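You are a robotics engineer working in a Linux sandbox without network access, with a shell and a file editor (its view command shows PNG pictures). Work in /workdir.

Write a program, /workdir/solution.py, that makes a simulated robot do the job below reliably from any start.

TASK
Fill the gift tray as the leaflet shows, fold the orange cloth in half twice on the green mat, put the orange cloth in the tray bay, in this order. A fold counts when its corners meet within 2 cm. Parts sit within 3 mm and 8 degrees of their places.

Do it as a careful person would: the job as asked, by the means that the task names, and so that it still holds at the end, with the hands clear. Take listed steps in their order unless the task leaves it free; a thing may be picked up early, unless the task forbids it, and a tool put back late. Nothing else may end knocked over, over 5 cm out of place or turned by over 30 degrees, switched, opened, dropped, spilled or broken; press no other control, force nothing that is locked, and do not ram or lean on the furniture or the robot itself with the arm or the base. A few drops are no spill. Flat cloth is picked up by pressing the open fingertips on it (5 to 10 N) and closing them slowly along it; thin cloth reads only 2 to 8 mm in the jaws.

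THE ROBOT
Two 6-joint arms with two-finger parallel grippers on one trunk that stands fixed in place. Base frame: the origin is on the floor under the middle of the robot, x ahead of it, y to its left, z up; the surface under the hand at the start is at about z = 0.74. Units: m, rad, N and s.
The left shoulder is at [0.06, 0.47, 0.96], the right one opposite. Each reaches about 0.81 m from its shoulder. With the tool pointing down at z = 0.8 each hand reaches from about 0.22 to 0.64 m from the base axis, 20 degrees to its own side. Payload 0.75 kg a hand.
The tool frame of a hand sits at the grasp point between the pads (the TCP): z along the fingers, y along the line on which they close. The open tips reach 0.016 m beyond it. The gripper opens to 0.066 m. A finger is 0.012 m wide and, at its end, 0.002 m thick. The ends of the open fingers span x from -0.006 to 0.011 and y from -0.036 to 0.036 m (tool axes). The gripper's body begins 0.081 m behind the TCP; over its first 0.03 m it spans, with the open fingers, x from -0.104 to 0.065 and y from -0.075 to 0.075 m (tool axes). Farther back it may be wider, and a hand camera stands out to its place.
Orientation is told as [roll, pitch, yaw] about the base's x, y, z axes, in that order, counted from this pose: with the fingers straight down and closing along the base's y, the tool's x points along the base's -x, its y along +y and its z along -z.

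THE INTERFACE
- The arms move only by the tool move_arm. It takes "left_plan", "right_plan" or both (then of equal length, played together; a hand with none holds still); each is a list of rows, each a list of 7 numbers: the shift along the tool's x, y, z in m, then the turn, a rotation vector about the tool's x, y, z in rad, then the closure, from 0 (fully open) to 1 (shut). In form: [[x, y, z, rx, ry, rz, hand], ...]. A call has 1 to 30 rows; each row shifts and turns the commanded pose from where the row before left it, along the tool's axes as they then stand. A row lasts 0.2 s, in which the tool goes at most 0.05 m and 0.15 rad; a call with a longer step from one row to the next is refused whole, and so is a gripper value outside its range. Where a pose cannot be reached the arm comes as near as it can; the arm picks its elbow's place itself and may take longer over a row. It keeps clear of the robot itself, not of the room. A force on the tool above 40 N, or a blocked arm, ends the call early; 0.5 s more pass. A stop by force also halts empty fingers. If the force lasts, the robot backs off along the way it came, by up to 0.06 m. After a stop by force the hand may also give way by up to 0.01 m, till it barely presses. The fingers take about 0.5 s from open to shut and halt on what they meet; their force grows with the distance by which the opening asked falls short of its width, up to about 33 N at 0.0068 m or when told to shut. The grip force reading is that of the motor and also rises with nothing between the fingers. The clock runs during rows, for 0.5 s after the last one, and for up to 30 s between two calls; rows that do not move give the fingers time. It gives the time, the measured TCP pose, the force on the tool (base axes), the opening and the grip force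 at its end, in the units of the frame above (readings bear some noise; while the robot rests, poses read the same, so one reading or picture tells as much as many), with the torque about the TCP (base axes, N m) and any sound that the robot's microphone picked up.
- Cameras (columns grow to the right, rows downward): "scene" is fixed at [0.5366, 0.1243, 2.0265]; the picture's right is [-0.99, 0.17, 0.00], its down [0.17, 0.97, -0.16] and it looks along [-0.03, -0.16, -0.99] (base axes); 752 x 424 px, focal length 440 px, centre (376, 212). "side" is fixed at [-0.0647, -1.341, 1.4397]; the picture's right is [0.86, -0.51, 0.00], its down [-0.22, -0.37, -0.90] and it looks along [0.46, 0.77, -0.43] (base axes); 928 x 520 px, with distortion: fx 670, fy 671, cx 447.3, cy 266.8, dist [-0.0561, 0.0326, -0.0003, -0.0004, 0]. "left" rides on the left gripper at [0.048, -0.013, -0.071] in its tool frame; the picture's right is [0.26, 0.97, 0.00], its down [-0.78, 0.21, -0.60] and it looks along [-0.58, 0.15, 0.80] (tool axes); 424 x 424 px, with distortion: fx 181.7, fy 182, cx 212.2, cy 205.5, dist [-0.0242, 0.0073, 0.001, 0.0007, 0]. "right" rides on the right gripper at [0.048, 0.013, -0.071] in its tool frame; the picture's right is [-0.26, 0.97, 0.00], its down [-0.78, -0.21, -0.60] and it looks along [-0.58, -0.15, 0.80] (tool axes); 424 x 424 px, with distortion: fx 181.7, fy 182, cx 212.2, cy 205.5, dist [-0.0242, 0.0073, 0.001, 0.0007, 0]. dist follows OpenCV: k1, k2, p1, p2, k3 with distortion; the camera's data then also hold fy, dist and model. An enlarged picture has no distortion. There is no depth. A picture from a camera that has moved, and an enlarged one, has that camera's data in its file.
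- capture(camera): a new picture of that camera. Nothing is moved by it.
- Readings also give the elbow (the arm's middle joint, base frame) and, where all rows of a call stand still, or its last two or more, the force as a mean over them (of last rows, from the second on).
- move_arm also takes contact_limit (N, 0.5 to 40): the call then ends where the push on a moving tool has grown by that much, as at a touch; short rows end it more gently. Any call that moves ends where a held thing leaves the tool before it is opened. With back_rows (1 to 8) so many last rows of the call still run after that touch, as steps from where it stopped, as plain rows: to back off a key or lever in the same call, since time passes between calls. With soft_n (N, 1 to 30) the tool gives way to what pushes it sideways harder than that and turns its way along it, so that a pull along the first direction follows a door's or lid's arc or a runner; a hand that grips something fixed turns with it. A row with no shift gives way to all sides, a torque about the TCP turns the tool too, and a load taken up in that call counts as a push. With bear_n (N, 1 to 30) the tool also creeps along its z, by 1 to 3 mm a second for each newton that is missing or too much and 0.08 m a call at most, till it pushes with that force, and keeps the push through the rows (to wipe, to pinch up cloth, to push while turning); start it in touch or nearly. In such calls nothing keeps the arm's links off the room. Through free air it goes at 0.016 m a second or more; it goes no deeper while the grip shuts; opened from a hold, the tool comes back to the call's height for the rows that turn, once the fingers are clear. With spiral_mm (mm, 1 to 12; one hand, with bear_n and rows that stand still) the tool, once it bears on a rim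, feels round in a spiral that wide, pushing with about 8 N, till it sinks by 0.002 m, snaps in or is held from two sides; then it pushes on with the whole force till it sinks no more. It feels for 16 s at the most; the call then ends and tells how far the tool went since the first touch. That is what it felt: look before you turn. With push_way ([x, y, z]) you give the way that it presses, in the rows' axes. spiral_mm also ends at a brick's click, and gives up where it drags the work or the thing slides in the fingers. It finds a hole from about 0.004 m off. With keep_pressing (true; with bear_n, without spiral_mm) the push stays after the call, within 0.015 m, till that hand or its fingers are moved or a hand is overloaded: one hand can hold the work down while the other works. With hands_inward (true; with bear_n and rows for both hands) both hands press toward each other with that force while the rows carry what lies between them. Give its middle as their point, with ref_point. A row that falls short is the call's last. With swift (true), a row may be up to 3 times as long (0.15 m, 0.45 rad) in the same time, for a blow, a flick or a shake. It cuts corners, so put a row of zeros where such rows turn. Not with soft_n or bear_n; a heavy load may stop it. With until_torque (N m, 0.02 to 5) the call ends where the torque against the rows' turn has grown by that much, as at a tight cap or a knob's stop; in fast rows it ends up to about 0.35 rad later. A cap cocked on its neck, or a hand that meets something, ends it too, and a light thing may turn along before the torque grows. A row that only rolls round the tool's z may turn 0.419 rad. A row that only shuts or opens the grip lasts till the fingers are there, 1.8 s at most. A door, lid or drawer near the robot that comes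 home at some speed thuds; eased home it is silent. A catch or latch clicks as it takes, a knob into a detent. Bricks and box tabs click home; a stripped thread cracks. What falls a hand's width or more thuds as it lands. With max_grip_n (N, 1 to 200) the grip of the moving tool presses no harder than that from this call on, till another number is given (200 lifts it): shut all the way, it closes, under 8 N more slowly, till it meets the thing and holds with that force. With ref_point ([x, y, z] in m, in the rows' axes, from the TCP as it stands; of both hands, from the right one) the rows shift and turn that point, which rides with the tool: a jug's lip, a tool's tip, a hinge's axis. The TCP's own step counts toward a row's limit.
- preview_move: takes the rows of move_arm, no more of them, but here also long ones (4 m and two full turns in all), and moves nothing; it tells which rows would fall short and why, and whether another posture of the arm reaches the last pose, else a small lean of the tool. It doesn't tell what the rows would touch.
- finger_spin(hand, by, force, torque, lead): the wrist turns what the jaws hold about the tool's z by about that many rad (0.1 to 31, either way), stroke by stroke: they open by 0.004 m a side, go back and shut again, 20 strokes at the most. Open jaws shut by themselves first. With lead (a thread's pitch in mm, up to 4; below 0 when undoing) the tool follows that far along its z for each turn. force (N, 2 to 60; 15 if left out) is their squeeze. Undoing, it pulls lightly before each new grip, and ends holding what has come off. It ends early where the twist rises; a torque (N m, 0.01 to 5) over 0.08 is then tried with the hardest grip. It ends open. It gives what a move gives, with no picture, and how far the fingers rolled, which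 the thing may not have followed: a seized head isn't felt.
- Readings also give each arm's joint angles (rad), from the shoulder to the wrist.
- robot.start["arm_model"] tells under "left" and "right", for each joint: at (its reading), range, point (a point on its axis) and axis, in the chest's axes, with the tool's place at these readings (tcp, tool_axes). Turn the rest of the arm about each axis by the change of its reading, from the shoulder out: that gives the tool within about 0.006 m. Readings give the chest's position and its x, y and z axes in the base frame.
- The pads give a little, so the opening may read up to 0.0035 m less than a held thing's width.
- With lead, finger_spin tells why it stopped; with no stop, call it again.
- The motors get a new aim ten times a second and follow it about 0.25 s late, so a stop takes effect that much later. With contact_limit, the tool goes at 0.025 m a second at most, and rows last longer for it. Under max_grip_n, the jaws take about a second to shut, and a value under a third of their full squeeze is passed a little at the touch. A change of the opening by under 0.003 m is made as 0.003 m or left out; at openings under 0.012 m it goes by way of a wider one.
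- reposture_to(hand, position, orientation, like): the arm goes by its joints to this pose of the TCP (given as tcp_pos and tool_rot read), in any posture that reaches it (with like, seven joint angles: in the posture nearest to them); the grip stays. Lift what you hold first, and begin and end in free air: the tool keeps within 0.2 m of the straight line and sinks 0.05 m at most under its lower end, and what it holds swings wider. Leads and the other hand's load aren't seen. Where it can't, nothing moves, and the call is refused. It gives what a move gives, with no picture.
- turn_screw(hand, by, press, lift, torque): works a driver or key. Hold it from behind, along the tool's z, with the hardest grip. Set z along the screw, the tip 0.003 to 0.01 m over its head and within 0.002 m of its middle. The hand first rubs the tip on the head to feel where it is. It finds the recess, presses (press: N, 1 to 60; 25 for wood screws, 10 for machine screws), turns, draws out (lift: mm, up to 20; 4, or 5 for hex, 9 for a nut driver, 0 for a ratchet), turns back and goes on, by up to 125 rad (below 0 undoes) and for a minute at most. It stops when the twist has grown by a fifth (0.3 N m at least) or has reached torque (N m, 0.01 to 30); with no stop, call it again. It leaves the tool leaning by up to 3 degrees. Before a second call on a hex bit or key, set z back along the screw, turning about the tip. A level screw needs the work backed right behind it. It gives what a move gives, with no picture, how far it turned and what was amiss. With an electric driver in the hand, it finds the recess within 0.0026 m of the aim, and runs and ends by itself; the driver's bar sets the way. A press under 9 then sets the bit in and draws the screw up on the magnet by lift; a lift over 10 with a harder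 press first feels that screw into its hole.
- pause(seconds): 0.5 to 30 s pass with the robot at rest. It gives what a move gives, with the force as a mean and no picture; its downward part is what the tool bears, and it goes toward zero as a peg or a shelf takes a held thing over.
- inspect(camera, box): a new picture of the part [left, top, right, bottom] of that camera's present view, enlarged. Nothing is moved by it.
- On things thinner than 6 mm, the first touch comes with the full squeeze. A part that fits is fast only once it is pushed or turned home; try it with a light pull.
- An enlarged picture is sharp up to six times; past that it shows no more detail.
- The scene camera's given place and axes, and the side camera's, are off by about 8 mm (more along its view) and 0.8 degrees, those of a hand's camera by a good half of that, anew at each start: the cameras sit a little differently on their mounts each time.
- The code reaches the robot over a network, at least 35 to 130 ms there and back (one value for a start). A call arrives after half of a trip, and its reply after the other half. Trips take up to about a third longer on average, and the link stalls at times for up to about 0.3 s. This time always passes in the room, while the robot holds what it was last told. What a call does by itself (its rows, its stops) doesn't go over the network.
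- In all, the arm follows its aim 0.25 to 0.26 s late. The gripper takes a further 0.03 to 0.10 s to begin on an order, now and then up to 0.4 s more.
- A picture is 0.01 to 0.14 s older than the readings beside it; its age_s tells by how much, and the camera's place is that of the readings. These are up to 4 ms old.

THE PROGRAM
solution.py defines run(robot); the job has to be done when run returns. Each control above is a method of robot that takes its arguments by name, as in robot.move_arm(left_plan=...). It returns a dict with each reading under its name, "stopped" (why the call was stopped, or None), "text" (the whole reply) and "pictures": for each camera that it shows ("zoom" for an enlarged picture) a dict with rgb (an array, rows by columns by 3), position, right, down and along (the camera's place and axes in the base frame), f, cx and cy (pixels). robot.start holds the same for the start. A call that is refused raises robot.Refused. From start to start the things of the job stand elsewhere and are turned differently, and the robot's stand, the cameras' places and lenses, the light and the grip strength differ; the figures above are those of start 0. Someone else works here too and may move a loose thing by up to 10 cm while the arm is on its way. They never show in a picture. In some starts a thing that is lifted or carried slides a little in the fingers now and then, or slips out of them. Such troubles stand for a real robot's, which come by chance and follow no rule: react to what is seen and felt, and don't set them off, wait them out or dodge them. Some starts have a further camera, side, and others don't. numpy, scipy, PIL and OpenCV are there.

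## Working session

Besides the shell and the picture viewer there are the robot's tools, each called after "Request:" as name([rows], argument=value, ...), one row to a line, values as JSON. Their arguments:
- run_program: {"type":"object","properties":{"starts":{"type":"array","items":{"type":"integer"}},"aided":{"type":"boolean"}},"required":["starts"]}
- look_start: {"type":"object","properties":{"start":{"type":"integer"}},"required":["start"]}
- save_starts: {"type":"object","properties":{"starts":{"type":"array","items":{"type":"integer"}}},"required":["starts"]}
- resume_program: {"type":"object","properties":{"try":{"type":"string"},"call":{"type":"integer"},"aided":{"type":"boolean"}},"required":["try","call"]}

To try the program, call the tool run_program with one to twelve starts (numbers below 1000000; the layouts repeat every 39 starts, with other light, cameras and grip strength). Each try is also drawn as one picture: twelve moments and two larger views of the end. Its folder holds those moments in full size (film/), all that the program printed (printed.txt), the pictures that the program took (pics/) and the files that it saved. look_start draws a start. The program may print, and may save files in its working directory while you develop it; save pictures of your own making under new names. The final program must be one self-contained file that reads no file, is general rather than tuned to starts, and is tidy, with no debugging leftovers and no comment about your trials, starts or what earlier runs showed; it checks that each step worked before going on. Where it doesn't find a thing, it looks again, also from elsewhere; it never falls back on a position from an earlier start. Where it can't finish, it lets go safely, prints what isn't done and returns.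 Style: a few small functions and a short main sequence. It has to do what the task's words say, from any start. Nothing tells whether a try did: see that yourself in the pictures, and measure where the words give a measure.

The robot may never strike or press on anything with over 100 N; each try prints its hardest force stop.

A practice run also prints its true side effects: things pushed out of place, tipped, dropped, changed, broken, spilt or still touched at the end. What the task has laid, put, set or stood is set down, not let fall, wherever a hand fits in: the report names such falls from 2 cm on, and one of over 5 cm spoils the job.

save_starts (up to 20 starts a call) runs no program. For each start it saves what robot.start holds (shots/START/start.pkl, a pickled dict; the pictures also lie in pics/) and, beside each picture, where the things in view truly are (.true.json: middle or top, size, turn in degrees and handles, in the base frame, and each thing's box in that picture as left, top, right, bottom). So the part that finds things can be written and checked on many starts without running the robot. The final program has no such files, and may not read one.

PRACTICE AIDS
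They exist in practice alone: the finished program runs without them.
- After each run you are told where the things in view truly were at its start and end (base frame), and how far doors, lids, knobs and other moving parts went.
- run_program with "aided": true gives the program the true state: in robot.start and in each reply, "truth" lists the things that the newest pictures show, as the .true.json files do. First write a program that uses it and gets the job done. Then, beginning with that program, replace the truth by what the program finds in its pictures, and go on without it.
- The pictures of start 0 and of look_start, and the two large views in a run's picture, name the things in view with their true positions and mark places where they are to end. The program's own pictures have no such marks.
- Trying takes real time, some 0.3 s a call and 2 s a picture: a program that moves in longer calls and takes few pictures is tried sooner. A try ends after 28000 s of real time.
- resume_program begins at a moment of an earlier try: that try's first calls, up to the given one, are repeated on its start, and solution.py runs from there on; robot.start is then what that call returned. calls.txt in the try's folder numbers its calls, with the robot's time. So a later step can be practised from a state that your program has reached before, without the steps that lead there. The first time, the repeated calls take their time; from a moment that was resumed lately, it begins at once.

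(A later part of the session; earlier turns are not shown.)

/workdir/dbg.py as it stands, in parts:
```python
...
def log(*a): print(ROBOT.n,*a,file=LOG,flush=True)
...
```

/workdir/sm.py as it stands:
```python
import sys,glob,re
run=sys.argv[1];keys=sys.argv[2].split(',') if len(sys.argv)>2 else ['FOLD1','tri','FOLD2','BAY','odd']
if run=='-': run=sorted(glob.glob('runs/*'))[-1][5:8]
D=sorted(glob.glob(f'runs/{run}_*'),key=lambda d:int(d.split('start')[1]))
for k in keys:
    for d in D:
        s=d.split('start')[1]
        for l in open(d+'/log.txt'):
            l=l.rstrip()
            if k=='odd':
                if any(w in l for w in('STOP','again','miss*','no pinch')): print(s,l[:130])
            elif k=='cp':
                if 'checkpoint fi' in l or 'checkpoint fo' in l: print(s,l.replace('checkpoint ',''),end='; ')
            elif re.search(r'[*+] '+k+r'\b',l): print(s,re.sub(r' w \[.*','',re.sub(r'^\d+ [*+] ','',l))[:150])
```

Request:
run_program(starts=[8,21,26,1,9,12,15,17,20,24,32,35], aided=true)

```text
start 8: the program ran to its end; ended at 494 s after 321 calls; force stops 0; side effects: none; picture: runs/157_start8/film.png
truly, at the start (base frame, m): incense stand middle [0.596, -0.095, 0.757], turned 161.0 degrees; blue powder jar middle [0.394, -0.145, 0.765], turned -51.0 degrees; brass bell middle [0.511, -0.171, 0.779], turned -92.0 degrees; green powder jar middle [0.437, -0.217, 0.765], turned 135.0 degrees; brass candlestick middle [0.368, -0.21, 0.763], turned 116.0 degrees; white candle middle [0.586, -0.235, 0.765], turned 67.0 degrees; stubby incense stick middle [0.305, -0.158, 0.758], turned 50.0 degrees; orange cloth middle [0.426, 0.134, 0.742], its own corners [[0.266, 0.308, 0.74], [0.246, -0.021, 0.74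], [0.586, -0.042, 0.74], [0.605, 0.288, 0.74]], 100% lying open; green mat top [0.547, -0.08, 0.74], turned -90.0 degrees; tray bay top [0.365, -0.385, 0.745], turned -90.0 degrees; red-lined gift tray middle [0.396, -0.385, 0.752], turned -90.0 degrees; leaflet middle [0.772, -0.271, 0.873], turned -84.0 degrees
truly, at the end (base frame, m): incense stand middle [0.513, -0.291, 0.769], turned 30.0 degrees; blue powder jar middle [0.512, -0.332, 0.777], turned -51.0 degrees; brass bell middle [0.513, -0.382, 0.791], turned -93.0 degrees; green powder jar middle [0.512, -0.431, 0.777], turned 134.0 degrees; brass candlestick middle [0.511, -0.477, 0.775], turned 119.0 degrees; white candle middle [0.511, -0.477, 0.807], turned 67.0 degrees; stubby incense stick middle [0.514, -0.291, 0.792], turned 51.0 degrees; orange cloth middle [0.426, 0.013, 0.742], its own corners [[0.353, 0.183, 0.74], [0.361, -0.14, 0.745], [0.371, -0.132, 0.74], [0.352, 0.178, 0.74]], 38% lying open; green mat top [0.547, -0.08, 0.74], turned -90.0 degrees; tray bay top [0.365, -0.385, 0.745], turned -90.0 degrees; gold parcel middle [0.337, -0.775, 0.757], turned -85.0 degrees; wick packet middle [0.447, -0.775, 0.755], turned -93.0 degrees; floor fan vanes middle [0.447, 0.785, 0.99], turned to 0.0 degrees (shut 0.0, open 180.0); red-lined gift tray middle [0.396, -0.385, 0.752], turned -90.0 degrees; teal box lid flap middle [0.412, -0.883, 0.741], turned to 0.0 degrees (shut 90.0, open 0.0)
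truly, parts that move: floor fan vanes turns from 0 (shut) to 180 (open) degrees: 0 at the start, 0 to 0 on the way, 0 at the end; teal box lid flap turns from 90 (shut) to 0 (open) degrees: 0 at the start, 0 to 0 on the way, 0 at the end
Not done: the folded cloth could not be picked up

start 21: the program ran to its end; ended at 397 s after 264 calls; force stops 0; side effects: none; picture: runs/157_start21/film.png
truly, at the start (base frame, m): incense stand middle [0.586, -0.159, 0.757], turned -109.0 degrees; blue powder jar middle [0.254, -0.215, 0.765], turned -44.0 degrees; brass bell middle [0.452, -0.237, 0.779], turned -36.0 degrees; green powder jar middle [0.527, -0.233, 0.765], turned 28.0 degrees; brass candlestick middle [0.275, -0.154, 0.763], turned 95.0 degrees; white candle middle [0.37, -0.26, 0.765], turned -4.0 degrees; stubby incense stick middle [0.513, -0.284, 0.758], turned -85.0 degrees; orange cloth middle [0.483, 0.07, 0.742], its own corners [[0.296, 0.215, 0.74], [0.332, -0.113, 0.74], [0.67, -0.077, 0.74], [0.634, 0.252, 0.74]], 100% lying open; green mat top [0.547, -0.13, 0.74], turned -90.0 degrees; tray bay top [0.365, -0.435, 0.745], turned -90.0 degrees; red-lined gift tray middle [0.396, -0.435, 0.752], turned -90.0 degrees
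truly, at the end (base frame, m): incense stand middle [0.513, -0.341, 0.769], turned 175.0 degrees; blue powder jar middle [0.513, -0.382, 0.777], turned -49.0 degrees; brass bell middle [0.512, -0.432, 0.791], turned -34.0 degrees; green powder jar middle [0.512, -0.481, 0.777], turned 58.0 degrees; brass candlestick middle [0.512, -0.527, 0.775], turned 95.0 degrees; white candle middle [0.512, -0.526, 0.807], turned -5.0 degrees; stubby incense stick middle [0.513, -0.341, 0.792], turned -85.0 degrees; orange cloth middle [0.378, -0.422, 0.749], its own corners [[0.308, -0.335, 0.746], [0.326, -0.333, 0.759], [0.321, -0.334, 0.765], [0.312, -0.342, 0.745]], 23% lying open; green mat top [0.547, -0.13, 0.74], turned -90.0 degrees; tray bay top [0.365, -0.435, 0.745], turned -90.0 degrees; gold parcel middle [0.337, -0.825, 0.757], turned -85.0 degrees; floor fan vanes middle [0.447, 0.734, 0.99], turned to 0.0 degrees (shut 0.0, open 180.0); red-lined gift tray middle [0.396, -0.435, 0.752], turned -90.0 degrees; wick packet middle [0.447, -0.825, 0.755], turned -93.0 degrees; teal box lid flap middle [0.412, -0.933, 0.741], turned to 0.0 degrees (shut 90.0, open 0.0)
truly, parts that move: floor fan vanes turns from 0 (shut) to 180 (open) degrees: 0 at the start, 0 to 0 on the way, 0 at the end; teal box lid flap turns from 90 (shut) to 0 (open) degrees: 0 at the start, 0 to 0 on the way, 0 at the end

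start 26: the program ran to its end; ended at 413 s after 292 calls; force stops 0; side effects: gift cloth is still touched; picture: runs/157_start26/film.png
truly, at the start (base frame, m): incense stand middle [0.64, -0.279, 0.757], turned 61.0 degrees; blue powder jar middle [0.573, -0.253, 0.765], turned -34.0 degrees; brass bell middle [0.311, -0.193, 0.779], turned 134.0 degrees; green powder jar middle [0.404, -0.229, 0.765], turned 25.0 degrees; brass candlestick middle [0.429, -0.147, 0.763], turned -25.0 degrees; white candle middle [0.499, -0.204, 0.765], turned -28.0 degrees; stubby incense stick middle [0.668, -0.196, 0.758], turned -98.0 degrees; orange cloth middle [0.529, 0.063, 0.742], its own corners [[0.359, 0.227, 0.74], [0.359, -0.102, 0.74], [0.699, -0.103, 0.74], [0.699, 0.227, 0.74]], 100% lying open; green mat top [0.597, -0.13, 0.74], turned -90.0 degrees; tray bay top [0.415, -0.435, 0.745], turned -90.0 degrees; red-lined gift tray middle [0.446, -0.435, 0.752], turned -90.0 degrees
truly, at the end (base frame, m): incense stand middle [0.562, -0.342, 0.769], turned -12.0 degrees; blue powder jar middle [0.561, -0.382, 0.777], turned -34.0 degrees; brass bell middle [0.562, -0.432, 0.791], turned 135.0 degrees; green powder jar middle [0.561, -0.481, 0.777], turned 25.0 degrees; brass candlestick middle [0.562, -0.528, 0.775], turned -26.0 degrees; white candle middle [0.562, -0.527, 0.807], turned -28.0 degrees; stubby incense stick middle [0.562, -0.342, 0.792], turned 171.0 degrees; orange cloth middle [0.415, 0.05, 0.762], its own corners [[0.331, 0.207, 0.741], [0.418, -0.099, 0.74], [0.432, -0.099, 0.742], [0.338, 0.205, 0.74]], 35% lying open; green mat top [0.597, -0.13, 0.74], turned -90.0 degrees; tray bay top [0.415, -0.435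, 0.745], turned -90.0 degrees; red-lined gift tray middle [0.446, -0.435, 0.752], turned -90.0 degrees
truly, parts that move: floor fan vanes turns from 0 (shut) to 180 (open) degrees: 0 at the start, 0 to 0 on the way, 0 at the end; teal box lid flap turns from 90 (shut) to 0 (open) degrees: 0 at the start, 0 to 0 on the way, 0 at the end
Not done: the doubled cloth's corner could not be taken

start 1: the program ran to its end; ended at 707 s after 592 calls; force stops 0; side effects: gt stick is still touched; picture: runs/157_start1/film.png
truly, at the start (base frame, m): incense stand middle [0.493, -0.096, 0.757], turned 58.0 degrees; blue powder jar middle [0.398, -0.11, 0.765], turned -89.0 degrees; brass bell middle [0.353, -0.034, 0.779], turned 152.0 degrees; green powder jar middle [0.579, -0.018, 0.765], turned -121.0 degrees; brass candlestick middle [0.477, -0.012, 0.763], turned -71.0 degrees; white candle middle [0.261, -0.127, 0.765], turned -165.0 degrees; stubby incense stick middle [0.26, -0.024, 0.758], turned -95.0 degrees; orange cloth middle [0.484, 0.206, 0.742], its own corners [[0.321, 0.377, 0.74], [0.307, 0.048, 0.74], [0.647, 0.033, 0.74], [0.661, 0.363, 0.74]], 100% lying open; green mat top [0.547, 0.02, 0.74], turned -90.0 degrees; tray bay top [0.365, -0.285, 0.745], turned -90.0 degrees; red-lined gift tray middle [0.396, -0.285, 0.752], turned -90.0 degrees
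truly, at the end (base frame, m): incense stand middle [0.515, -0.191, 0.769], turned 85.0 degrees; blue powder jar middle [0.514, -0.234, 0.777], turned -96.0 degrees; brass bell middle [0.514, -0.284, 0.791], turned 148.0 degrees; green powder jar middle [0.515, -0.331, 0.777], turned 146.0 degrees; brass candlestick middle [0.513, -0.379, 0.775], turned -56.0 degrees; white candle middle [0.261, -0.127, 0.765], turned -165.0 degrees; stubby incense stick middle [0.23, -0.615, 0.992], turned -14.0 degrees; orange cloth middle [0.484, 0.206, 0.742], its own corners [[0.321, 0.377, 0.74], [0.307, 0.048, 0.74], [0.647, 0.033, 0.74], [0.661, 0.363, 0.74]], 100% lying open; green mat top [0.547, 0.02, 0.74], turned -90.0 degrees; tray bay top [0.367, -0.285, 0.745], turned -90.0 degrees; gold parcel middle [0.337, -0.675, 0.757], turned -85.0 degrees; wick packet middle [0.447, -0.675, 0.755], turned -93.0 degrees; teal box lid flap middle [0.412, -0.783, 0.741], turned to 0.0 degrees (shut 90.0, open 0.0); teal box left lid wing middle [0.276, -0.896, 0.741], turned to 0.0 degrees (shut 90.0, open 0.0); teal box lid middle [0.412, -0.899, 0.741], turned to 0.0 degrees (shut 90.0, open 0.0)
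truly, parts that move: teal box lid flap turns from 90 (shut) to 0 (open) degrees: 0 at the start, 0 to 0 on the way, 0 at the end; teal box left lid wing turns from 90 (shut) to 0 (open) degrees: 0 at the start, 0 to 0 on the way, 0 at the end; teal box lid turns from 90 (shut) to 0 (open) degrees: 0 at the start, 0 to 0 on the way, 0 at the end
Not done: the stick is not in its place

start 9: the program ran to its end; ended at 421 s after 288 calls; force stops 3, the hardest at 40 N; side effects: none; picture: runs/157_start9/film.png
truly, at the start (base frame, m): incense stand middle [0.58, -0.033, 0.757], turned -73.0 degrees; blue powder jar middle [0.407, -0.023, 0.765], turned 120.0 degrees; brass bell middle [0.573, -0.104, 0.779], turned -113.0 degrees; green powder jar middle [0.348, -0.104, 0.765], turned 22.0 degrees; brass candlestick middle [0.46, -0.109, 0.763], turned -20.0 degrees; white candle middle [0.259, -0.095, 0.765], turned 56.0 degrees; stubby incense stick middle [0.532, -0.038, 0.758], turned -101.0 degrees; orange cloth middle [0.429, 0.229, 0.742], its own corners [[0.226, 0.35, 0.74], [0.301, 0.029, 0.74], [0.633, 0.106, 0.74], [0.557, 0.428, 0.74]], 100% lying open; green mat top [0.547, 0.02, 0.74], turned -90.0 degrees; tray bay top [0.365, -0.285, 0.745], turned -90.0 degrees; red-lined gift tray middle [0.396, -0.285, 0.752], turned -90.0 degrees; leaflet middle [0.752, -0.15, 0.873], turned -84.0 degrees
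truly, at the end (base frame, m): incense stand middle [0.512, -0.191, 0.769], turned -149.0 degrees; blue powder jar middle [0.511, -0.233, 0.777], turned 120.0 degrees; brass bell middle [0.512, -0.282, 0.791], turned 127.0 degrees; green powder jar middle [0.512, -0.331, 0.777], turned 22.0 degrees; brass candlestick middle [0.512, -0.377, 0.775], turned -20.0 degrees; white candle middle [0.512, -0.376, 0.807], turned 56.0 degrees; stubby incense stick middle [0.511, -0.191, 0.792], turned 167.0 degrees; orange cloth middle [0.344, -0.25, 0.751], its own corners [[0.289, -0.17, 0.766], [0.264, -0.189, 0.745], [0.288, -0.18, 0.754], [0.291, -0.17, 0.745]], 21% lying open; green mat top [0.547, 0.02, 0.74], turned -90.0 degrees; tray bay top [0.365, -0.286, 0.745], turned -90.0 degrees; gold parcel middle [0.337, -0.675, 0.757], turned -85.0 degrees; teal box left lid wing middle [0.275, -0.896, 0.741], turned to 0.0 degrees (shut 90.0, open 0.0); wick packet middle [0.447, -0.675, 0.755], turned -93.0 degrees; teal box lid flap middle [0.412, -0.783, 0.741], turned to 0.0 degrees (shut 90.0, open 0.0)
truly, parts that move: teal box lid flap turns from 90 (shut) to 0 (open) degrees: 0 at the start, 0 to 0 on the way, 0 at the end; teal box left lid wing turns from 90 (shut) to 0 (open) degrees: 0 at the start, 0 to 0 on the way, 0 at the end; teal box lid turns from 90 (shut) to 0 (open) degrees: 0 at the start, 0 to 0 on the way, 0 at the end

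start 12: the program ran to its end; ended at 352 s after 252 calls; force stops 0; side effects: gift cloth is still touched; picture: runs/157_start12/film.png
truly, at the start (base frame, m): incense stand middle [0.384, -0.133, 0.757], turned 12.0 degrees; blue powder jar middle [0.564, -0.191, 0.765], turned 104.0 degrees; brass bell middle [0.626, -0.204, 0.779], turned -90.0 degrees; green powder jar middle [0.473, -0.18, 0.765], turned -114.0 degrees; brass candlestick middle [0.331, -0.193, 0.763], turned 169.0 degrees; white candle middle [0.447, -0.124, 0.765], turned -30.0 degrees; stubby incense stick middle [0.274, -0.158, 0.758], turned -166.0 degrees; orange cloth middle [0.423, 0.176, 0.742], its own corners [[0.263, 0.35, 0.74], [0.243, 0.021, 0.74], [0.583, 0.0, 0.74], [0.602, 0.331, 0.74]], 100% lying open; green mat top [0.547, -0.08, 0.74], turned -90.0 degrees; tray bay top [0.365, -0.385, 0.745], turned -90.0 degrees; red-lined gift tray middle [0.396, -0.385, 0.752], turned -90.0 degrees; leaflet middle [0.784, -0.351, 0.873], turned -86.0 degrees
truly, at the end (base frame, m): incense stand middle [0.512, -0.29, 0.769], turned 12.0 degrees; blue powder jar middle [0.513, -0.332, 0.777], turned 29.0 degrees; brass bell middle [0.512, -0.382, 0.791], turned -180.0 degrees; green powder jar middle [0.513, -0.43, 0.777], turned -114.0 degrees; brass candlestick middle [0.513, -0.476, 0.775], turned 167.0 degrees; white candle middle [0.513, -0.476, 0.807], turned -30.0 degrees; stubby incense stick middle [0.512, -0.29, 0.792], turned -167.0 degrees; orange cloth middle [0.405, 0.037, 0.76], its own corners [[0.322, 0.197, 0.741], [0.346, -0.136, 0.773], [0.347, -0.138, 0.774], [0.328, 0.195, 0.74]], 40% lying open; green mat top [0.547, -0.08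, 0.74], turned -90.0 degrees; tray bay top [0.365, -0.385, 0.745], turned -90.0 degrees; red-lined gift tray middle [0.396, -0.385, 0.752], turned -90.0 degrees; leaflet middle [0.784, -0.351, 0.873], turned -86.0 degrees
truly, parts that move: floor fan vanes turns from 0 (shut) to 180 (open) degrees: 0 at the start, 0 to 0 on the way, 0 at the end; teal box lid flap turns from 90 (shut) to 0 (open) degrees: 0 at the start, 0 to 0 on the way, 0 at the end; teal box left lid wing turns from 90 (shut) to 0 (open) degrees: 0 at the start, 0 to 0 on the way, 0 at the end
Not done: the doubled cloth's corner could not be taken

start 15: the program ran to its end; ended at 423 s after 324 calls; force stops 0; side effects: gift cloth is still touched; picture: runs/157_start15/film.png
truly, at the start (base frame, m): incense stand middle [0.546, -0.187, 0.757], turned 12.0 degrees; blue powder jar middle [0.389, -0.192, 0.765], turned -138.0 degrees; brass bell middle [0.647, -0.26, 0.779], turned -146.0 degrees; green powder jar middle [0.542, -0.258, 0.765], turned -66.0 degrees; brass candlestick middle [0.369, -0.274, 0.763], turned 18.0 degrees; white candle middle [0.29, -0.215, 0.765], turned 85.0 degrees; stubby incense stick middle [0.472, -0.289, 0.758], turned -131.0 degrees; orange cloth middle [0.448, 0.077, 0.742], its own corners [[0.265, 0.227, 0.74], [0.292, -0.102, 0.74], [0.631, -0.074, 0.74], [0.603, 0.255, 0.74]], 100% lying open; green mat top [0.597, -0.13, 0.74], turned -90.0 degrees; tray bay top [0.415, -0.435, 0.745], turned -90.0 degrees; red-lined gift tray middle [0.446, -0.435, 0.752], turned -90.0 degrees
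truly, at the end (base frame, m): incense stand middle [0.562, -0.341, 0.769], turned 12.0 degrees; blue powder jar middle [0.562, -0.382, 0.777], turned 7.0 degrees; brass bell middle [0.562, -0.433, 0.791], turned 122.0 degrees; green powder jar middle [0.562, -0.481, 0.777], turned -65.0 degrees; brass candlestick middle [0.563, -0.527, 0.775], turned 17.0 degrees; white candle middle [0.563, -0.528, 0.807], turned 85.0 degrees; stubby incense stick middle [0.563, -0.341, 0.792], turned -128.0 degrees; orange cloth middle [0.41, 0.06, 0.761], its own corners [[0.324, 0.214, 0.74], [0.4, -0.097, 0.74], [0.407, -0.104, 0.74], [0.326, 0.214, 0.74]], 37% lying open; green mat top [0.597, -0.13, 0.74], turned -90.0 degrees; tray bay top [0.415, -0.435, 0.745], turned -90.0 degrees; red-lined gift tray middle [0.446, -0.435, 0.752], turned -90.0 degrees; leaflet middle [0.832, -0.195, 0.873], turned -93.0 degrees
truly, parts that move: floor fan vanes turns from 0 (shut) to 180 (open) degrees: 0 at the start, 0 to 0 on the way, 0 at the end; teal box lid flap turns from 90 (shut) to 0 (open) degrees: 0 at the start, 0 to 0 on the way, 0 at the end
Not done: the doubled cloth's corner could not be taken

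start 17: the program ran to its end; ended at 432 s after 304 calls; force stops 0; side effects: none; picture: runs/157_start17/film.png
truly, at the start (base frame, m): incense stand middle [0.486, -0.073, 0.757], turned 167.0 degrees; blue powder jar middle [0.42, -0.018, 0.765], turned -57.0 degrees; brass bell middle [0.582, -0.05, 0.779], turned 103.0 degrees; green powder jar middle [0.285, -0.017, 0.765], turned 127.0 degrees; brass candlestick middle [0.384, -0.091, 0.763], turned 160.0 degrees; white candle middle [0.578, -0.11, 0.765], turned -104.0 degrees; stubby incense stick middle [0.526, -0.023, 0.758], turned 131.0 degrees; orange cloth middle [0.441, 0.24, 0.742], its own corners [[0.259, 0.391, 0.74], [0.284, 0.062, 0.74], [0.623, 0.088, 0.74], [0.598, 0.417, 0.74]], 100% lying open; green mat top [0.547, 0.02, 0.74], turned -90.0 degrees; tray bay top [0.365, -0.285, 0.745], turned -90.0 degrees; red-lined gift tray middle [0.396, -0.285, 0.752], turned -90.0 degrees
truly, at the end (base frame, m): incense stand middle [0.512, -0.192, 0.769], turned 169.0 degrees; blue powder jar middle [0.511, -0.233, 0.777], turned -56.0 degrees; brass bell middle [0.512, -0.282, 0.791], turned -2.0 degrees; green powder jar middle [0.513, -0.331, 0.777], turned 126.0 degrees; brass candlestick middle [0.513, -0.377, 0.775], turned 159.0 degrees; white candle middle [0.513, -0.377, 0.807], turned -59.0 degrees; stubby incense stick middle [0.513, -0.192, 0.792], turned 48.0 degrees; orange cloth middle [0.382, -0.28, 0.75], its own corners [[0.309, -0.198, 0.746], [0.33, -0.22, 0.746], [0.314, -0.213, 0.75], [0.313, -0.201, 0.745]], 20% lying open; green mat top [0.547, 0.02, 0.74], turned -90.0 degrees; tray bay top [0.365, -0.285, 0.745], turned -90.0 degrees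; gold parcel middle [0.337, -0.675, 0.757], turned -85.0 degrees; wick packet middle [0.447, -0.675, 0.755], turned -93.0 degrees; teal box lid flap middle [0.412, -0.783, 0.741], turned to 0.0 degrees (shut 90.0, open 0.0); teal box left lid wing middle [0.275, -0.896, 0.741], turned to 0.0 degrees (shut 90.0, open 0.0); teal box lid middle [0.412, -0.9, 0.741], turned to 0.0 degrees (shut 90.0, open 0.0)
truly, parts that move: teal box lid flap turns from 90 (shut) to 0 (open) degrees: 0 at the start, 0 to 0 on the way, 0 at the end; teal box left lid wing turns from 90 (shut) to 0 (open) degrees: 0 at the start, 0 to 0 on the way, 0 at the end; teal box lid turns from 90 (shut) to 0 (open) degrees: 0 at the start, 0 to 0 on the way, 0 at the end

start 20: the program ran to its end; ended at 483 s after 322 calls; force stops 0; side effects: none; picture: runs/157_start20/film.png
truly, at the start (base frame, m): incense stand middle [0.441, -0.216, 0.757], turned 123.0 degrees; blue powder jar middle [0.556, -0.294, 0.765], turned 106.0 degrees; brass bell middle [0.447, -0.288, 0.779], turned -110.0 degrees; green powder jar middle [0.585, -0.22, 0.765], turned -39.0 degrees; brass candlestick middle [0.362, -0.216, 0.763], turned 79.0 degrees; white candle middle [0.36, -0.303, 0.765], turned -97.0 degrees; stubby incense stick middle [0.3, -0.198, 0.758], turned -62.0 degrees; orange cloth middle [0.436, 0.045, 0.742], its own corners [[0.227, 0.156, 0.74], [0.318, -0.161, 0.74], [0.645, -0.068, 0.74], [0.554, 0.25, 0.74]], 100% lying open; green mat top [0.547, -0.18, 0.74], turned -90.0 degrees; tray bay top [0.365, -0.485, 0.745], turned -90.0 degrees; red-lined gift tray middle [0.396, -0.485, 0.752], turned -90.0 degrees
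truly, at the end (base frame, m): incense stand middle [0.513, -0.391, 0.769], turned 124.0 degrees; blue powder jar middle [0.512, -0.432, 0.777], turned 105.0 degrees; brass bell middle [0.512, -0.482, 0.791], turned -110.0 degrees; green powder jar middle [0.513, -0.531, 0.777], turned -24.0 degrees; brass candlestick middle [0.512, -0.576, 0.775], turned 79.0 degrees; white candle middle [0.512, -0.575, 0.807], turned -97.0 degrees; stubby incense stick middle [0.513, -0.391, 0.792], turned -61.0 degrees; orange cloth middle [0.378, 0.074, 0.749], its own corners [[0.309, 0.191, 0.74], [0.33, 0.17, 0.743], [0.291, -0.051, 0.74], [0.322, 0.184, 0.74]], 31% lying open; green mat top [0.547, -0.18, 0.74], turned -90.0 degrees; tray bay top [0.365, -0.485, 0.745], turned -90.0 degrees; floor fan vanes middle [0.447, 0.684, 0.99], turned to 0.0 degrees (shut 0.0, open 180.0); red-lined gift tray middle [0.396, -0.485, 0.752], turned -90.0 degrees; gold parcel middle [0.337, -0.875, 0.757], turned -85.0 degrees; wick packet middle [0.447, -0.875, 0.755], turned -93.0 degrees
truly, parts that move: floor fan vanes turns from 0 (shut) to 180 (open) degrees: 0 at the start, 0 to 0 on the way, 0 at the end; teal box lid flap turns from 90 (shut) to 0 (open) degrees: 0 at the start, 0 to 0 on the way, 0 at the end
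Not done: the folded cloth could not be picked up

start 24: the program ran to its end; ended at 376 s after 269 calls; force stops 0; side effects: gift cloth is still touched; picture: runs/157_start24/film.png
truly, at the start (base frame, m): incense stand middle [0.247, -0.116, 0.757], turned -4.0 degrees; blue powder jar middle [0.318, -0.195, 0.765], turned 11.0 degrees; brass bell middle [0.518, -0.194, 0.779], turned 4.0 degrees; green powder jar middle [0.509, -0.11, 0.765], turned -1.0 degrees; brass candlestick middle [0.62, -0.145, 0.763], turned 23.0 degrees; white candle middle [0.461, -0.112, 0.765], turned 128.0 degrees; stubby incense stick middle [0.374, -0.144, 0.758], turned 16.0 degrees; orange cloth middle [0.406, 0.128, 0.742], its own corners [[0.207, 0.255, 0.74], [0.272, -0.068, 0.74], [0.605, -0.002, 0.74], [0.54, 0.323, 0.74]], 100% lying open; green mat top [0.547, -0.08, 0.74], turned -90.0 degrees; tray bay top [0.365, -0.385, 0.745], turned -90.0 degrees; red-lined gift tray middle [0.396, -0.385, 0.752], turned -90.0 degrees; leaflet middle [0.767, -0.183, 0.873], turned -90.0 degrees
truly, at the end (base frame, m): incense stand middle [0.513, -0.291, 0.769], turned -94.0 degrees; blue powder jar middle [0.512, -0.332, 0.777], turned 11.0 degrees; brass bell middle [0.511, -0.383, 0.791], turned 5.0 degrees; green powder jar middle [0.512, -0.43, 0.777], turned 89.0 degrees; brass candlestick middle [0.512, -0.476, 0.775], turned 82.0 degrees; white candle middle [0.513, -0.476, 0.807], turned 128.0 degrees; stubby incense stick middle [0.513, -0.291, 0.792], turned 16.0 degrees; orange cloth middle [0.417, 0.054, 0.763], its own corners [[0.332, 0.211, 0.741], [0.419, -0.102, 0.74], [0.426, -0.106, 0.744], [0.334, 0.206, 0.74]],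 33% lying open; green mat top [0.547, -0.08, 0.74], turned -90.0 degrees; tray bay top [0.365, -0.385, 0.745], turned -90.0 degrees; leaflet middle [0.767, -0.183, 0.873], turned -90.0 degrees; red-lined gift tray middle [0.396, -0.385, 0.752], turned -90.0 degrees
truly, parts that move: floor fan vanes turns from 0 (shut) to 180 (open) degrees: 0 at the start, 0 to 0 on the way, 0 at the end; teal box lid flap turns from 90 (shut) to 0 (open) degrees: 0 at the start, 0 to 0 on the way, 0 at the end
Not done: the doubled cloth's corner could not be taken

start 32: the program ran to its end; ended at 455 s after 331 calls; force stops 0; side effects: gift cloth is still touched; picture: runs/157_start32/film.png
truly, at the start (base frame, m): incense stand middle [0.457, -0.083, 0.757], turned 100.0 degrees; blue powder jar middle [0.437, -0.021, 0.765], turned 155.0 degrees; brass bell middle [0.527, -0.084, 0.779], turned -104.0 degrees; green powder jar middle [0.611, -0.1, 0.765], turned 59.0 degrees; brass candlestick middle [0.522, -0.007, 0.763], turned -124.0 degrees; white candle middle [0.385, -0.043, 0.765], turned 108.0 degrees; stubby incense stick middle [0.37, -0.087, 0.758], turned -156.0 degrees; orange cloth middle [0.452, 0.218, 0.742], its own corners [[0.258, 0.353, 0.74], [0.31, 0.028, 0.74], [0.646, 0.081, 0.74], [0.594, 0.407, 0.74]], 100% lying open; green mat top [0.547, 0.02, 0.74], turned -90.0 degrees; tray bay top [0.365, -0.285, 0.745], turned -90.0 degrees; red-lined gift tray middle [0.396, -0.285, 0.752], turned -90.0 degrees
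truly, at the end (base frame, m): incense stand middle [0.513, -0.191, 0.769], turned 57.0 degrees; blue powder jar middle [0.513, -0.232, 0.777], turned 65.0 degrees; brass bell middle [0.511, -0.283, 0.791], turned 166.0 degrees; green powder jar middle [0.513, -0.33, 0.777], turned 119.0 degrees; brass candlestick middle [0.513, -0.377, 0.775], turned -51.0 degrees; white candle middle [0.513, -0.377, 0.807], turned 108.0 degrees; stubby incense stick middle [0.513, -0.19, 0.792], turned -155.0 degrees; orange cloth middle [0.412, 0.053, 0.758], its own corners [[0.328, 0.21, 0.741], [0.38, -0.1, 0.745], [0.386, -0.102, 0.744], [0.329, 0.208, 0.74]], 38% lying open; green mat top [0.547, 0.02, 0.74], turned -90.0 degrees; tray bay top [0.365, -0.285, 0.745], turned -90.0 degrees; red-lined gift tray middle [0.396, -0.285, 0.752], turned -90.0 degrees; leaflet middle [0.776, -0.28, 0.873], turned -89.0 degrees
truly, parts that move: teal box lid flap turns from 90 (shut) to 0 (open) degrees: 0 at the start, 0 to 0 on the way, 0 at the end; teal box left lid wing turns from 90 (shut) to 0 (open) degrees: 0 at the start, 0 to 0 on the way, 0 at the end; teal box lid turns from 90 (shut) to 0 (open) degrees: 0 at the start, 0 to 0 on the way, 0 at the end
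Not done: the doubled cloth's corner could not be taken

start 35: the program ran to its end; ended at 411 s after 259 calls; force stops 0; side effects: none; picture: runs/157_start35/film.png
truly, at the start (base frame, m): incense stand middle [0.51, -0.214, 0.757], turned -70.0 degrees; blue powder jar middle [0.274, -0.192, 0.765], turned -10.0 degrees; brass bell middle [0.597, -0.267, 0.779], turned -163.0 degrees; green powder jar middle [0.403, -0.1, 0.765], turned -155.0 degrees; brass candlestick middle [0.296, -0.119, 0.763], turned -66.0 degrees; white candle middle [0.409, -0.196, 0.765], turned 29.0 degrees; stubby incense stick middle [0.552, -0.153, 0.758], turned -42.0 degrees; orange cloth middle [0.467, 0.124, 0.742], its own corners [[0.285, 0.275, 0.74], [0.31, -0.054, 0.74], [0.649, -0.029, 0.74], [0.624, 0.301, 0.74]], 100% lying open; green mat top [0.547, -0.08, 0.74], turned -90.0 degrees; tray bay top [0.365, -0.385, 0.745], turned -90.0 degrees; red-lined gift tray middle [0.396, -0.385, 0.752], turned -90.0 degrees
truly, at the end (base frame, m): incense stand middle [0.512, -0.29, 0.769], turned -69.0 degrees; blue powder jar middle [0.512, -0.331, 0.777], turned -10.0 degrees; brass bell middle [0.512, -0.382, 0.791], turned -164.0 degrees; green powder jar middle [0.513, -0.431, 0.777], turned -155.0 degrees; brass candlestick middle [0.512, -0.477, 0.775], turned -66.0 degrees; white candle middle [0.512, -0.476, 0.807], turned 28.0 degrees; stubby incense stick middle [0.513, -0.29, 0.792], turned -41.0 degrees; orange cloth middle [0.378, -0.377, 0.749], its own corners [[0.327, -0.281, 0.746], [0.313, -0.298, 0.746], [0.311, -0.29, 0.755], [0.314, -0.288, 0.745]], 21% lying open; green mat top [0.547, -0.08, 0.74], turned -90.0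 degrees; tray bay top [0.365, -0.385, 0.745], turned -90.0 degrees; gold parcel middle [0.337, -0.775, 0.757], turned -85.0 degrees; wick packet middle [0.447, -0.775, 0.755], turned -93.0 degrees; floor fan vanes middle [0.447, 0.784, 0.99], turned to 0.0 degrees (shut 0.0, open 180.0); red-lined gift tray middle [0.396, -0.385, 0.752], turned -90.0 degrees; teal box lid flap middle [0.412, -0.883, 0.741], turned to 0.0 degrees (shut 90.0, open 0.0)
truly, parts that move: floor fan vanes turns from 0 (shut) to 180 (open) degrees: 0 at the start, 0 to 0 on the way, 0 at the end; teal box lid flap turns from 90 (shut) to 0 (open) degrees: 0 at the start, 0 to 0 on the way, 0 at the end
```

```bash
cd /workdir; python3 sm.py - FOLD1,tri,FOLD2,BAY,odd
```

```text
8 FOLD1 0.294 right (328,-27,1) (-3,5,1) left (326,313,0) (1,4,0)
9 FOLD1 0.290 right (314,-26,0) (4,-3,0) left (312,312,1) (-4,-1,1)
12 FOLD1 0.289 right (306,-34,1) (3,1,1) left (306,304,0) (-5,-1,0)
15 FOLD1 0.294 right (315,-27,1) (8,3,1) left (304,310,0) (-1,-2,0)
17 FOLD1 0.294 right (316,-27,1) (9,0,1) left (302,312,0) (-3,-3,0)
20 FOLD1 0.292 right (311,-31,1) (2,6,1) left (306,308,1) (4,5,1)
21 FOLD1 0.291 right (308,-27,1) (4,3,1) left (298,310,1) (-4,1,1)
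24 FOLD1 0.293 right (328,-33,0) (-7,6,0) left (316,304,0) (0,5,0)
26 FOLD1 0.291 right (326,-34,0) (-6,3,0) left (312,304,1) (-7,-1,1)
32 FOLD1 0.293 right (312,-26,0) (-4,3,0) left (307,312,0) (-2,-1,0)
35 FOLD1 0.291 right (328,-37,1) (-3,10,1) left (312,302,1) (12,11,1)
8 tri 3 (-17,21,-5) C2 (403,-115,1) C1 (-10,7,-1)
8 tri 3 (-22,14,-7) C2 (391,-101,6) C1 (-6,2,-6)
8 tri 3 (-18,9,-13) C2 (385,-99,13) C1 (-5,-4,-5)
9 tri 3 (-25,8,28) C2 (417,-123,0) C1 (-7,-8,3)
9 tri 3 (3,2,-10) C2 (381,-137,26) C1 (1,-1,3)
9 tri 3 (13,4,-28) C2 (348,-115,46) C1 (-3,1,-2)
12 tri 3 (5,8,-7) C2 (344,-135,31) C1 (-1,2,-1)
12 tri 3 (5,8,-7) C2 (345,-136,32) C1 (-1,2,-1)
12 tri 3 (6,8,-7) C2 (346,-137,33) C1 (-1,2,-1)
12 tri 3 (6,7,-7) C2 (347,-138,33) C1 (-1,3,-1)
15 tri 3 (-13,6,11) C2 (397,-100,0) C1 (-7,2,10)
15 tri 2 (-12,2,15) C2 (406,-103,0) C1 (-5,8,0)
15 tri 2 (-21,3,28) C2 (409,-103,0) C1 (-6,8,1)
15 tri 2 (-15,2,22) C2 (406,-105,0) C1 (-4,9,1)
17 tri 3 (-1,-1,5) C2 (368,-108,0) C1 (8,2,10)
17 tri 3 (-11,2,4) C2 (375,-102,0) C1 (1,-9,13)
17 tri 3 (0,-9,10) C2 (374,-102,4) C1 (5,-14,10)
17 tri 3 (-5,3,-3) C2 (373,-102,6) C1 (12,2,21)
20 tri 3 (-1,4,3) C2 (376,-118,0) C1 (-2,5,2)
20 tri 3 (-8,9,-2) C2 (372,-118,5) C1 (-8,4,-5)
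20 tri 3 (-13,3,-2) C2 (377,-116,4) C1 (-13,0,-2)
20 tri 3 (-21,4,1) C2 (381,-112,2) C1 (-19,-2,0)
21 tri 3 (-5,-2,-7) C2 (351,-117,35) C1 (-3,1,-3)
24 tri 2 (-25,7,19) C2 (415,-108,5) C1 (-8,2,-5)
24 tri 2 (-89,13,106) C2 (426,-106,3) C1 (-7,6,-3)
24 tri 2 (-72,37,47) C2 (425,-106,4) C1 (-6,6,-4)
24 tri 2 (-73,36,48) C2 (426,-106,4) C1 (-7,5,-4)
26 tri 2 (-21,5,29) C2 (411,-109,0) C1 (-11,3,0)
26 tri 2 (-28,7,26) C2 (419,-103,2) C1 (-14,1,-2)
26 tri 2 (-37,7,40) C2 (421,-103,2) C1 (-11,2,-2)
26 tri 2 (-32,14,24) C2 (420,-105,3) C1 (-11,1,-3)
32 tri 3 (-15,0,9) C2 (388,-108,0) C1 (-7,-1,0)
32 tri 3 (-12,1,9) C2 (396,-110,0) C1 (-2,1,0)
32 tri 3 (-11,4,1) C2 (394,-115,1) C1 (-6,1,-1)
32 tri 3 (-20,9,-1) C2 (388,-108,3) C1 (-3,1,-1)
35 tri 3 (-6,5,-1) C2 (366,-131,40) C1 (-1,7,-7)
8 FOLD2 C3 (350,184,0) (1,5,0) (16,-317,0) (25,-308,0) max 322 open 0.38
9 FOLD2 C3 (321,136,0) (-2,10,1) (-21,-10,0) (7,-3,5) max 29 open 0.22
17 FOLD2 C3 (304,148,0) (-1,6,1) (18,-9,1) (6,-8,7) max 24 open 0.21
20 FOLD2 C3 (322,184,0) (-13,7,0) (8,-14,3) (-32,-235,0) max 242 open 0.31
21 FOLD2 C3 (320,184,0) (-6,5,1) (0,4,8) (-2,3,14) max 14 open 0.22
35 FOLD2 C3 (340,172,0) (14,9,1) (0,-13,15) (3,0,19) max 29 open 0.22
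9 BAY C3 (291,-170,5) (-2,0,21) (-27,-19,0) (-3,-10,9) max 37 open 0.21
17 BAY C3 (313,-201,5) (-4,3,1) (17,-19,1) (1,-12,5) max 30 open 0.2
21 BAY C3 (312,-342,5) (-4,7,1) (14,9,14) (9,8,20) max 23 open 0.23
35 BAY C3 (314,-288,5) (13,7,1) (-1,-10,1) (-3,-2,10) max 22 open 0.21
1 162 miss* stick
1 172 miss* stick
1 180 miss* stick
1 192 miss* stick
1 200 miss* stick
1 208 miss* stick
1 209 again stick 0.0106
1 222 miss* stick
1 230 miss* stick
1 242 miss* stick
1 252 miss* stick
1 264 miss* stick
1 280 miss* stick
1 281 again stick 0.0106
1 298 miss* stick
1 304 miss* stick
1 320 miss* stick
1 334 miss* stick
1 348 miss* stick
1 362 miss* stick
1 363 again stick 0.0106
1 382 miss* stick
1 395 again stick 0.0106
1 411 miss* stick
1 425 miss* stick
1 435 miss* stick
1 445 miss* stick
1 451 miss* stick
1 467 miss* stick
1 468 again stick 0.0106
1 479 miss* stick
1 491 miss* stick
1 497 miss* stick
1 505 miss* stick
1 515 miss* stick
1 527 miss* stick
1 528 again stick 0.0106
1 541 miss* stick
1 549 miss* stick
1 559 miss* stick
1 571 miss* stick
1 579 miss* stick
1 587 miss* stick
1 588 again stick 0.0106
8 131 miss* bell
8 214 * no pinch [0.0, 0.0016]
9 225 STOP?  left hand out of reach, approached as far as the arm can: row 11 (row 11: joint 2, 6 at its end (1 is at the shoulder);
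9 226 STOP stopped in row 2 (left hand): the force on the tool passed its limit a (378,-115,774) (445,-44,851)
9 231 STOP stopped in row 4 (left hand): the force on the tool passed its limit a (354,-92,819) (438,-36,852)
9 244 STOP stopped in row 5 (left hand): the force on the tool passed its limit a (330,-77,840) (409,-8,855)
12 58 again candlestick 0.0423
12 202 STOP?  left hand out of reach, approached as far as the arm can: row 2 (row 2: the arm would meet the other arm; short by 0.01
12 205 STOP?  left hand out of reach, approached as far as the arm can: row 1 (row 1: the arm would meet the other arm; short by 0.03
12 209 STOP?  left hand out of reach, approached as far as the arm can: row 1 (row 1: the arm would meet the other arm; short by 0.01
12 210 STOP?  left hand out of reach, approached as far as the arm can: row 1 (row 1: the arm would meet the other arm; short by 0.04
12 212 STOP?  left hand out of reach, approached as far as the arm can: row 1 (row 1: the arm would meet the other arm; short by 0.01
12 215 STOP?  left hand out of reach, approached as far as the arm can: row 1 (row 1: the arm would meet the other arm; short by 0.02
12 218 STOP?  left hand out of reach, approached as far as the arm can: row 1 (row 1: the arm would meet the other arm; short by 0.03
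12 222 STOP?  left hand out of reach, approached as far as the arm can: row 1 (row 1: the arm would meet the other arm; short by 0.01
12 223 STOP?  left hand out of reach, approached as far as the arm can: row 1 (row 1: the arm would meet the other arm; short by 0.04
12 225 STOP?  left hand out of reach, approached as far as the arm can: row 1 (row 1: the arm would meet the other arm; short by 0.01
12 228 STOP?  left hand out of reach, approached as far as the arm can: row 1 (row 1: the arm would meet the other arm; short by 0.02
12 231 STOP?  left hand out of reach, approached as far as the arm can: row 1 (row 1: the arm would meet the other arm; short by 0.03
12 235 STOP?  left hand out of reach, approached as far as the arm can: row 1 (row 1: the arm would meet the other arm; short by 0.01
12 236 STOP?  left hand out of reach, approached as far as the arm can: row 1 (row 1: the arm would meet the other arm; short by 0.04
12 238 STOP?  left hand out of reach, approached as far as the arm can: row 1 (row 1: the arm would meet the other arm; short by 0.01
12 241 STOP?  left hand out of reach, approached as far as the arm can: row 1 (row 1: the arm would meet the other arm; short by 0.02
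12 244 STOP?  left hand out of reach, approached as far as the arm can: row 1 (row 1: the arm would meet the other arm; short by 0.02
12 248 STOP?  left hand out of reach, approached as far as the arm can: row 1 (row 1: the arm would meet the other arm; short by 0.01
12 249 STOP?  left hand out of reach, approached as far as the arm can: row 1 (row 1: the arm would meet the other arm; short by 0.04
12 251 STOP?  left hand out of reach, approached as far as the arm can: row 1 (row 1: the arm would meet the other arm; short by 0.01
15 32 again blue jar 0.0521
15 132 miss* bell
15 142 miss* bell
15 154 miss* bell
15 166 miss* bell
15 176 miss* bell
17 25 miss* stand
20 38 again blue jar 0.0516
21 32 again blue jar 0.0524
24 197 * no pinch [0.0, 0.0018]
26 60 again candlestick 0.0423
26 220 * no pinch [0.0, 0.0017]
32 79 miss* candlestick
32 91 miss* candlestick
32 128 miss* green jar
32 175 miss* bell
32 208 miss* stick
```

```bash
cd /workdir; python3 - <<'E'
import cv2,numpy as np,glob,re
rows=[]
for s in(8,26,24,17,21):
    d=f'runs/157_start{s}';n=int([l for l in open(d+'/log.txt') if '+ tri' in l][0].split()[0])
    f=[x for x in sorted(glob.glob(d+'/pics/*_left.png')) if int(x[-12:-9])<=n+1][-4:]
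    r=[x for x in sorted(glob.glob(d+'/pics/*_right.png')) if int(x[-13:-10])<=n+1][-1]
    sc=cv2.imread(d+'/pics/%03d_scene.png'%n) if 0 else None
    rows.append(np.vstack([cv2.resize(cv2.imread(x),(300,300),interpolation=cv2.INTER_AREA) for x in(f[0],r)]))
cv2.imwrite('tmp/a.png',np.hstack(rows))
E
python3 sm.py 157 cp; echo; grep -h creased runs/157_start{8,9,12,15,17,20,21,24,26,32,35}/log.txt | cut -c1-60 | tr '\n' ';'
```

```text
8 192 filled; 8 230 fold1; 8 292 fold2; 9 185 filled; 9 212 fold1; 9 274 fold2; 12 169 filled; 12 196 fold1; 15 241 filled; 15 268 fold1; 17 188 filled; 17 215 fold1; 17 290 fold2; 20 191 filled; 20 218 fold1; 20 293 fold2; 21 187 filled; 21 214 fold1; 21 250 fold2; 24 175 filled; 24 213 fold1; 26 198 filled; 26 236 fold1; 32 248 filled; 32 275 fold1; 35 182 filled; 35 209 fold1; 35 245 fold2; 
210 + creased 0.0 (-1,-1) (1,-1) (0,2) (-3,2);221 + creased 0.0 (-3,0) (0,0) (1,1) (-3,2);203 + creased 0.4 (0,0) (-2,-1) (-2,-3) (-2,-3);187 + creased 0.0 (-2,8) (2,6) (2,10) (-3,11);259 + creased 0.0 (2,0) (-1,-3) (0,-4) (0,-3);206 + creased 0.1 (3,0) (1,-2) (2,-5) (2,-3);209 + creased 0.0 (0,5) (1,3) (2,5) (-16,5);205 + creased 0.0 (6,0) (1,-4) (2,-8) (4,-5);193 + creased 0.0 (3,2) (3,-1) (4,2) (2,2);204 + creased 0.0 (2,2) (3,0) (4,1) (2,2);216 + creased 0.0 (5,4) (3,0) (4,0) (4,3);227 + creased 0.0 (4,4) (2,1) (4,-1) (6,5);266 + creased 0.30000000000000004 (4,-1) (1,-2) (2,-5) (3,-5;200 + creased 0.0 (-7,4) (-6,2) (-5,4) (-8,5);
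```

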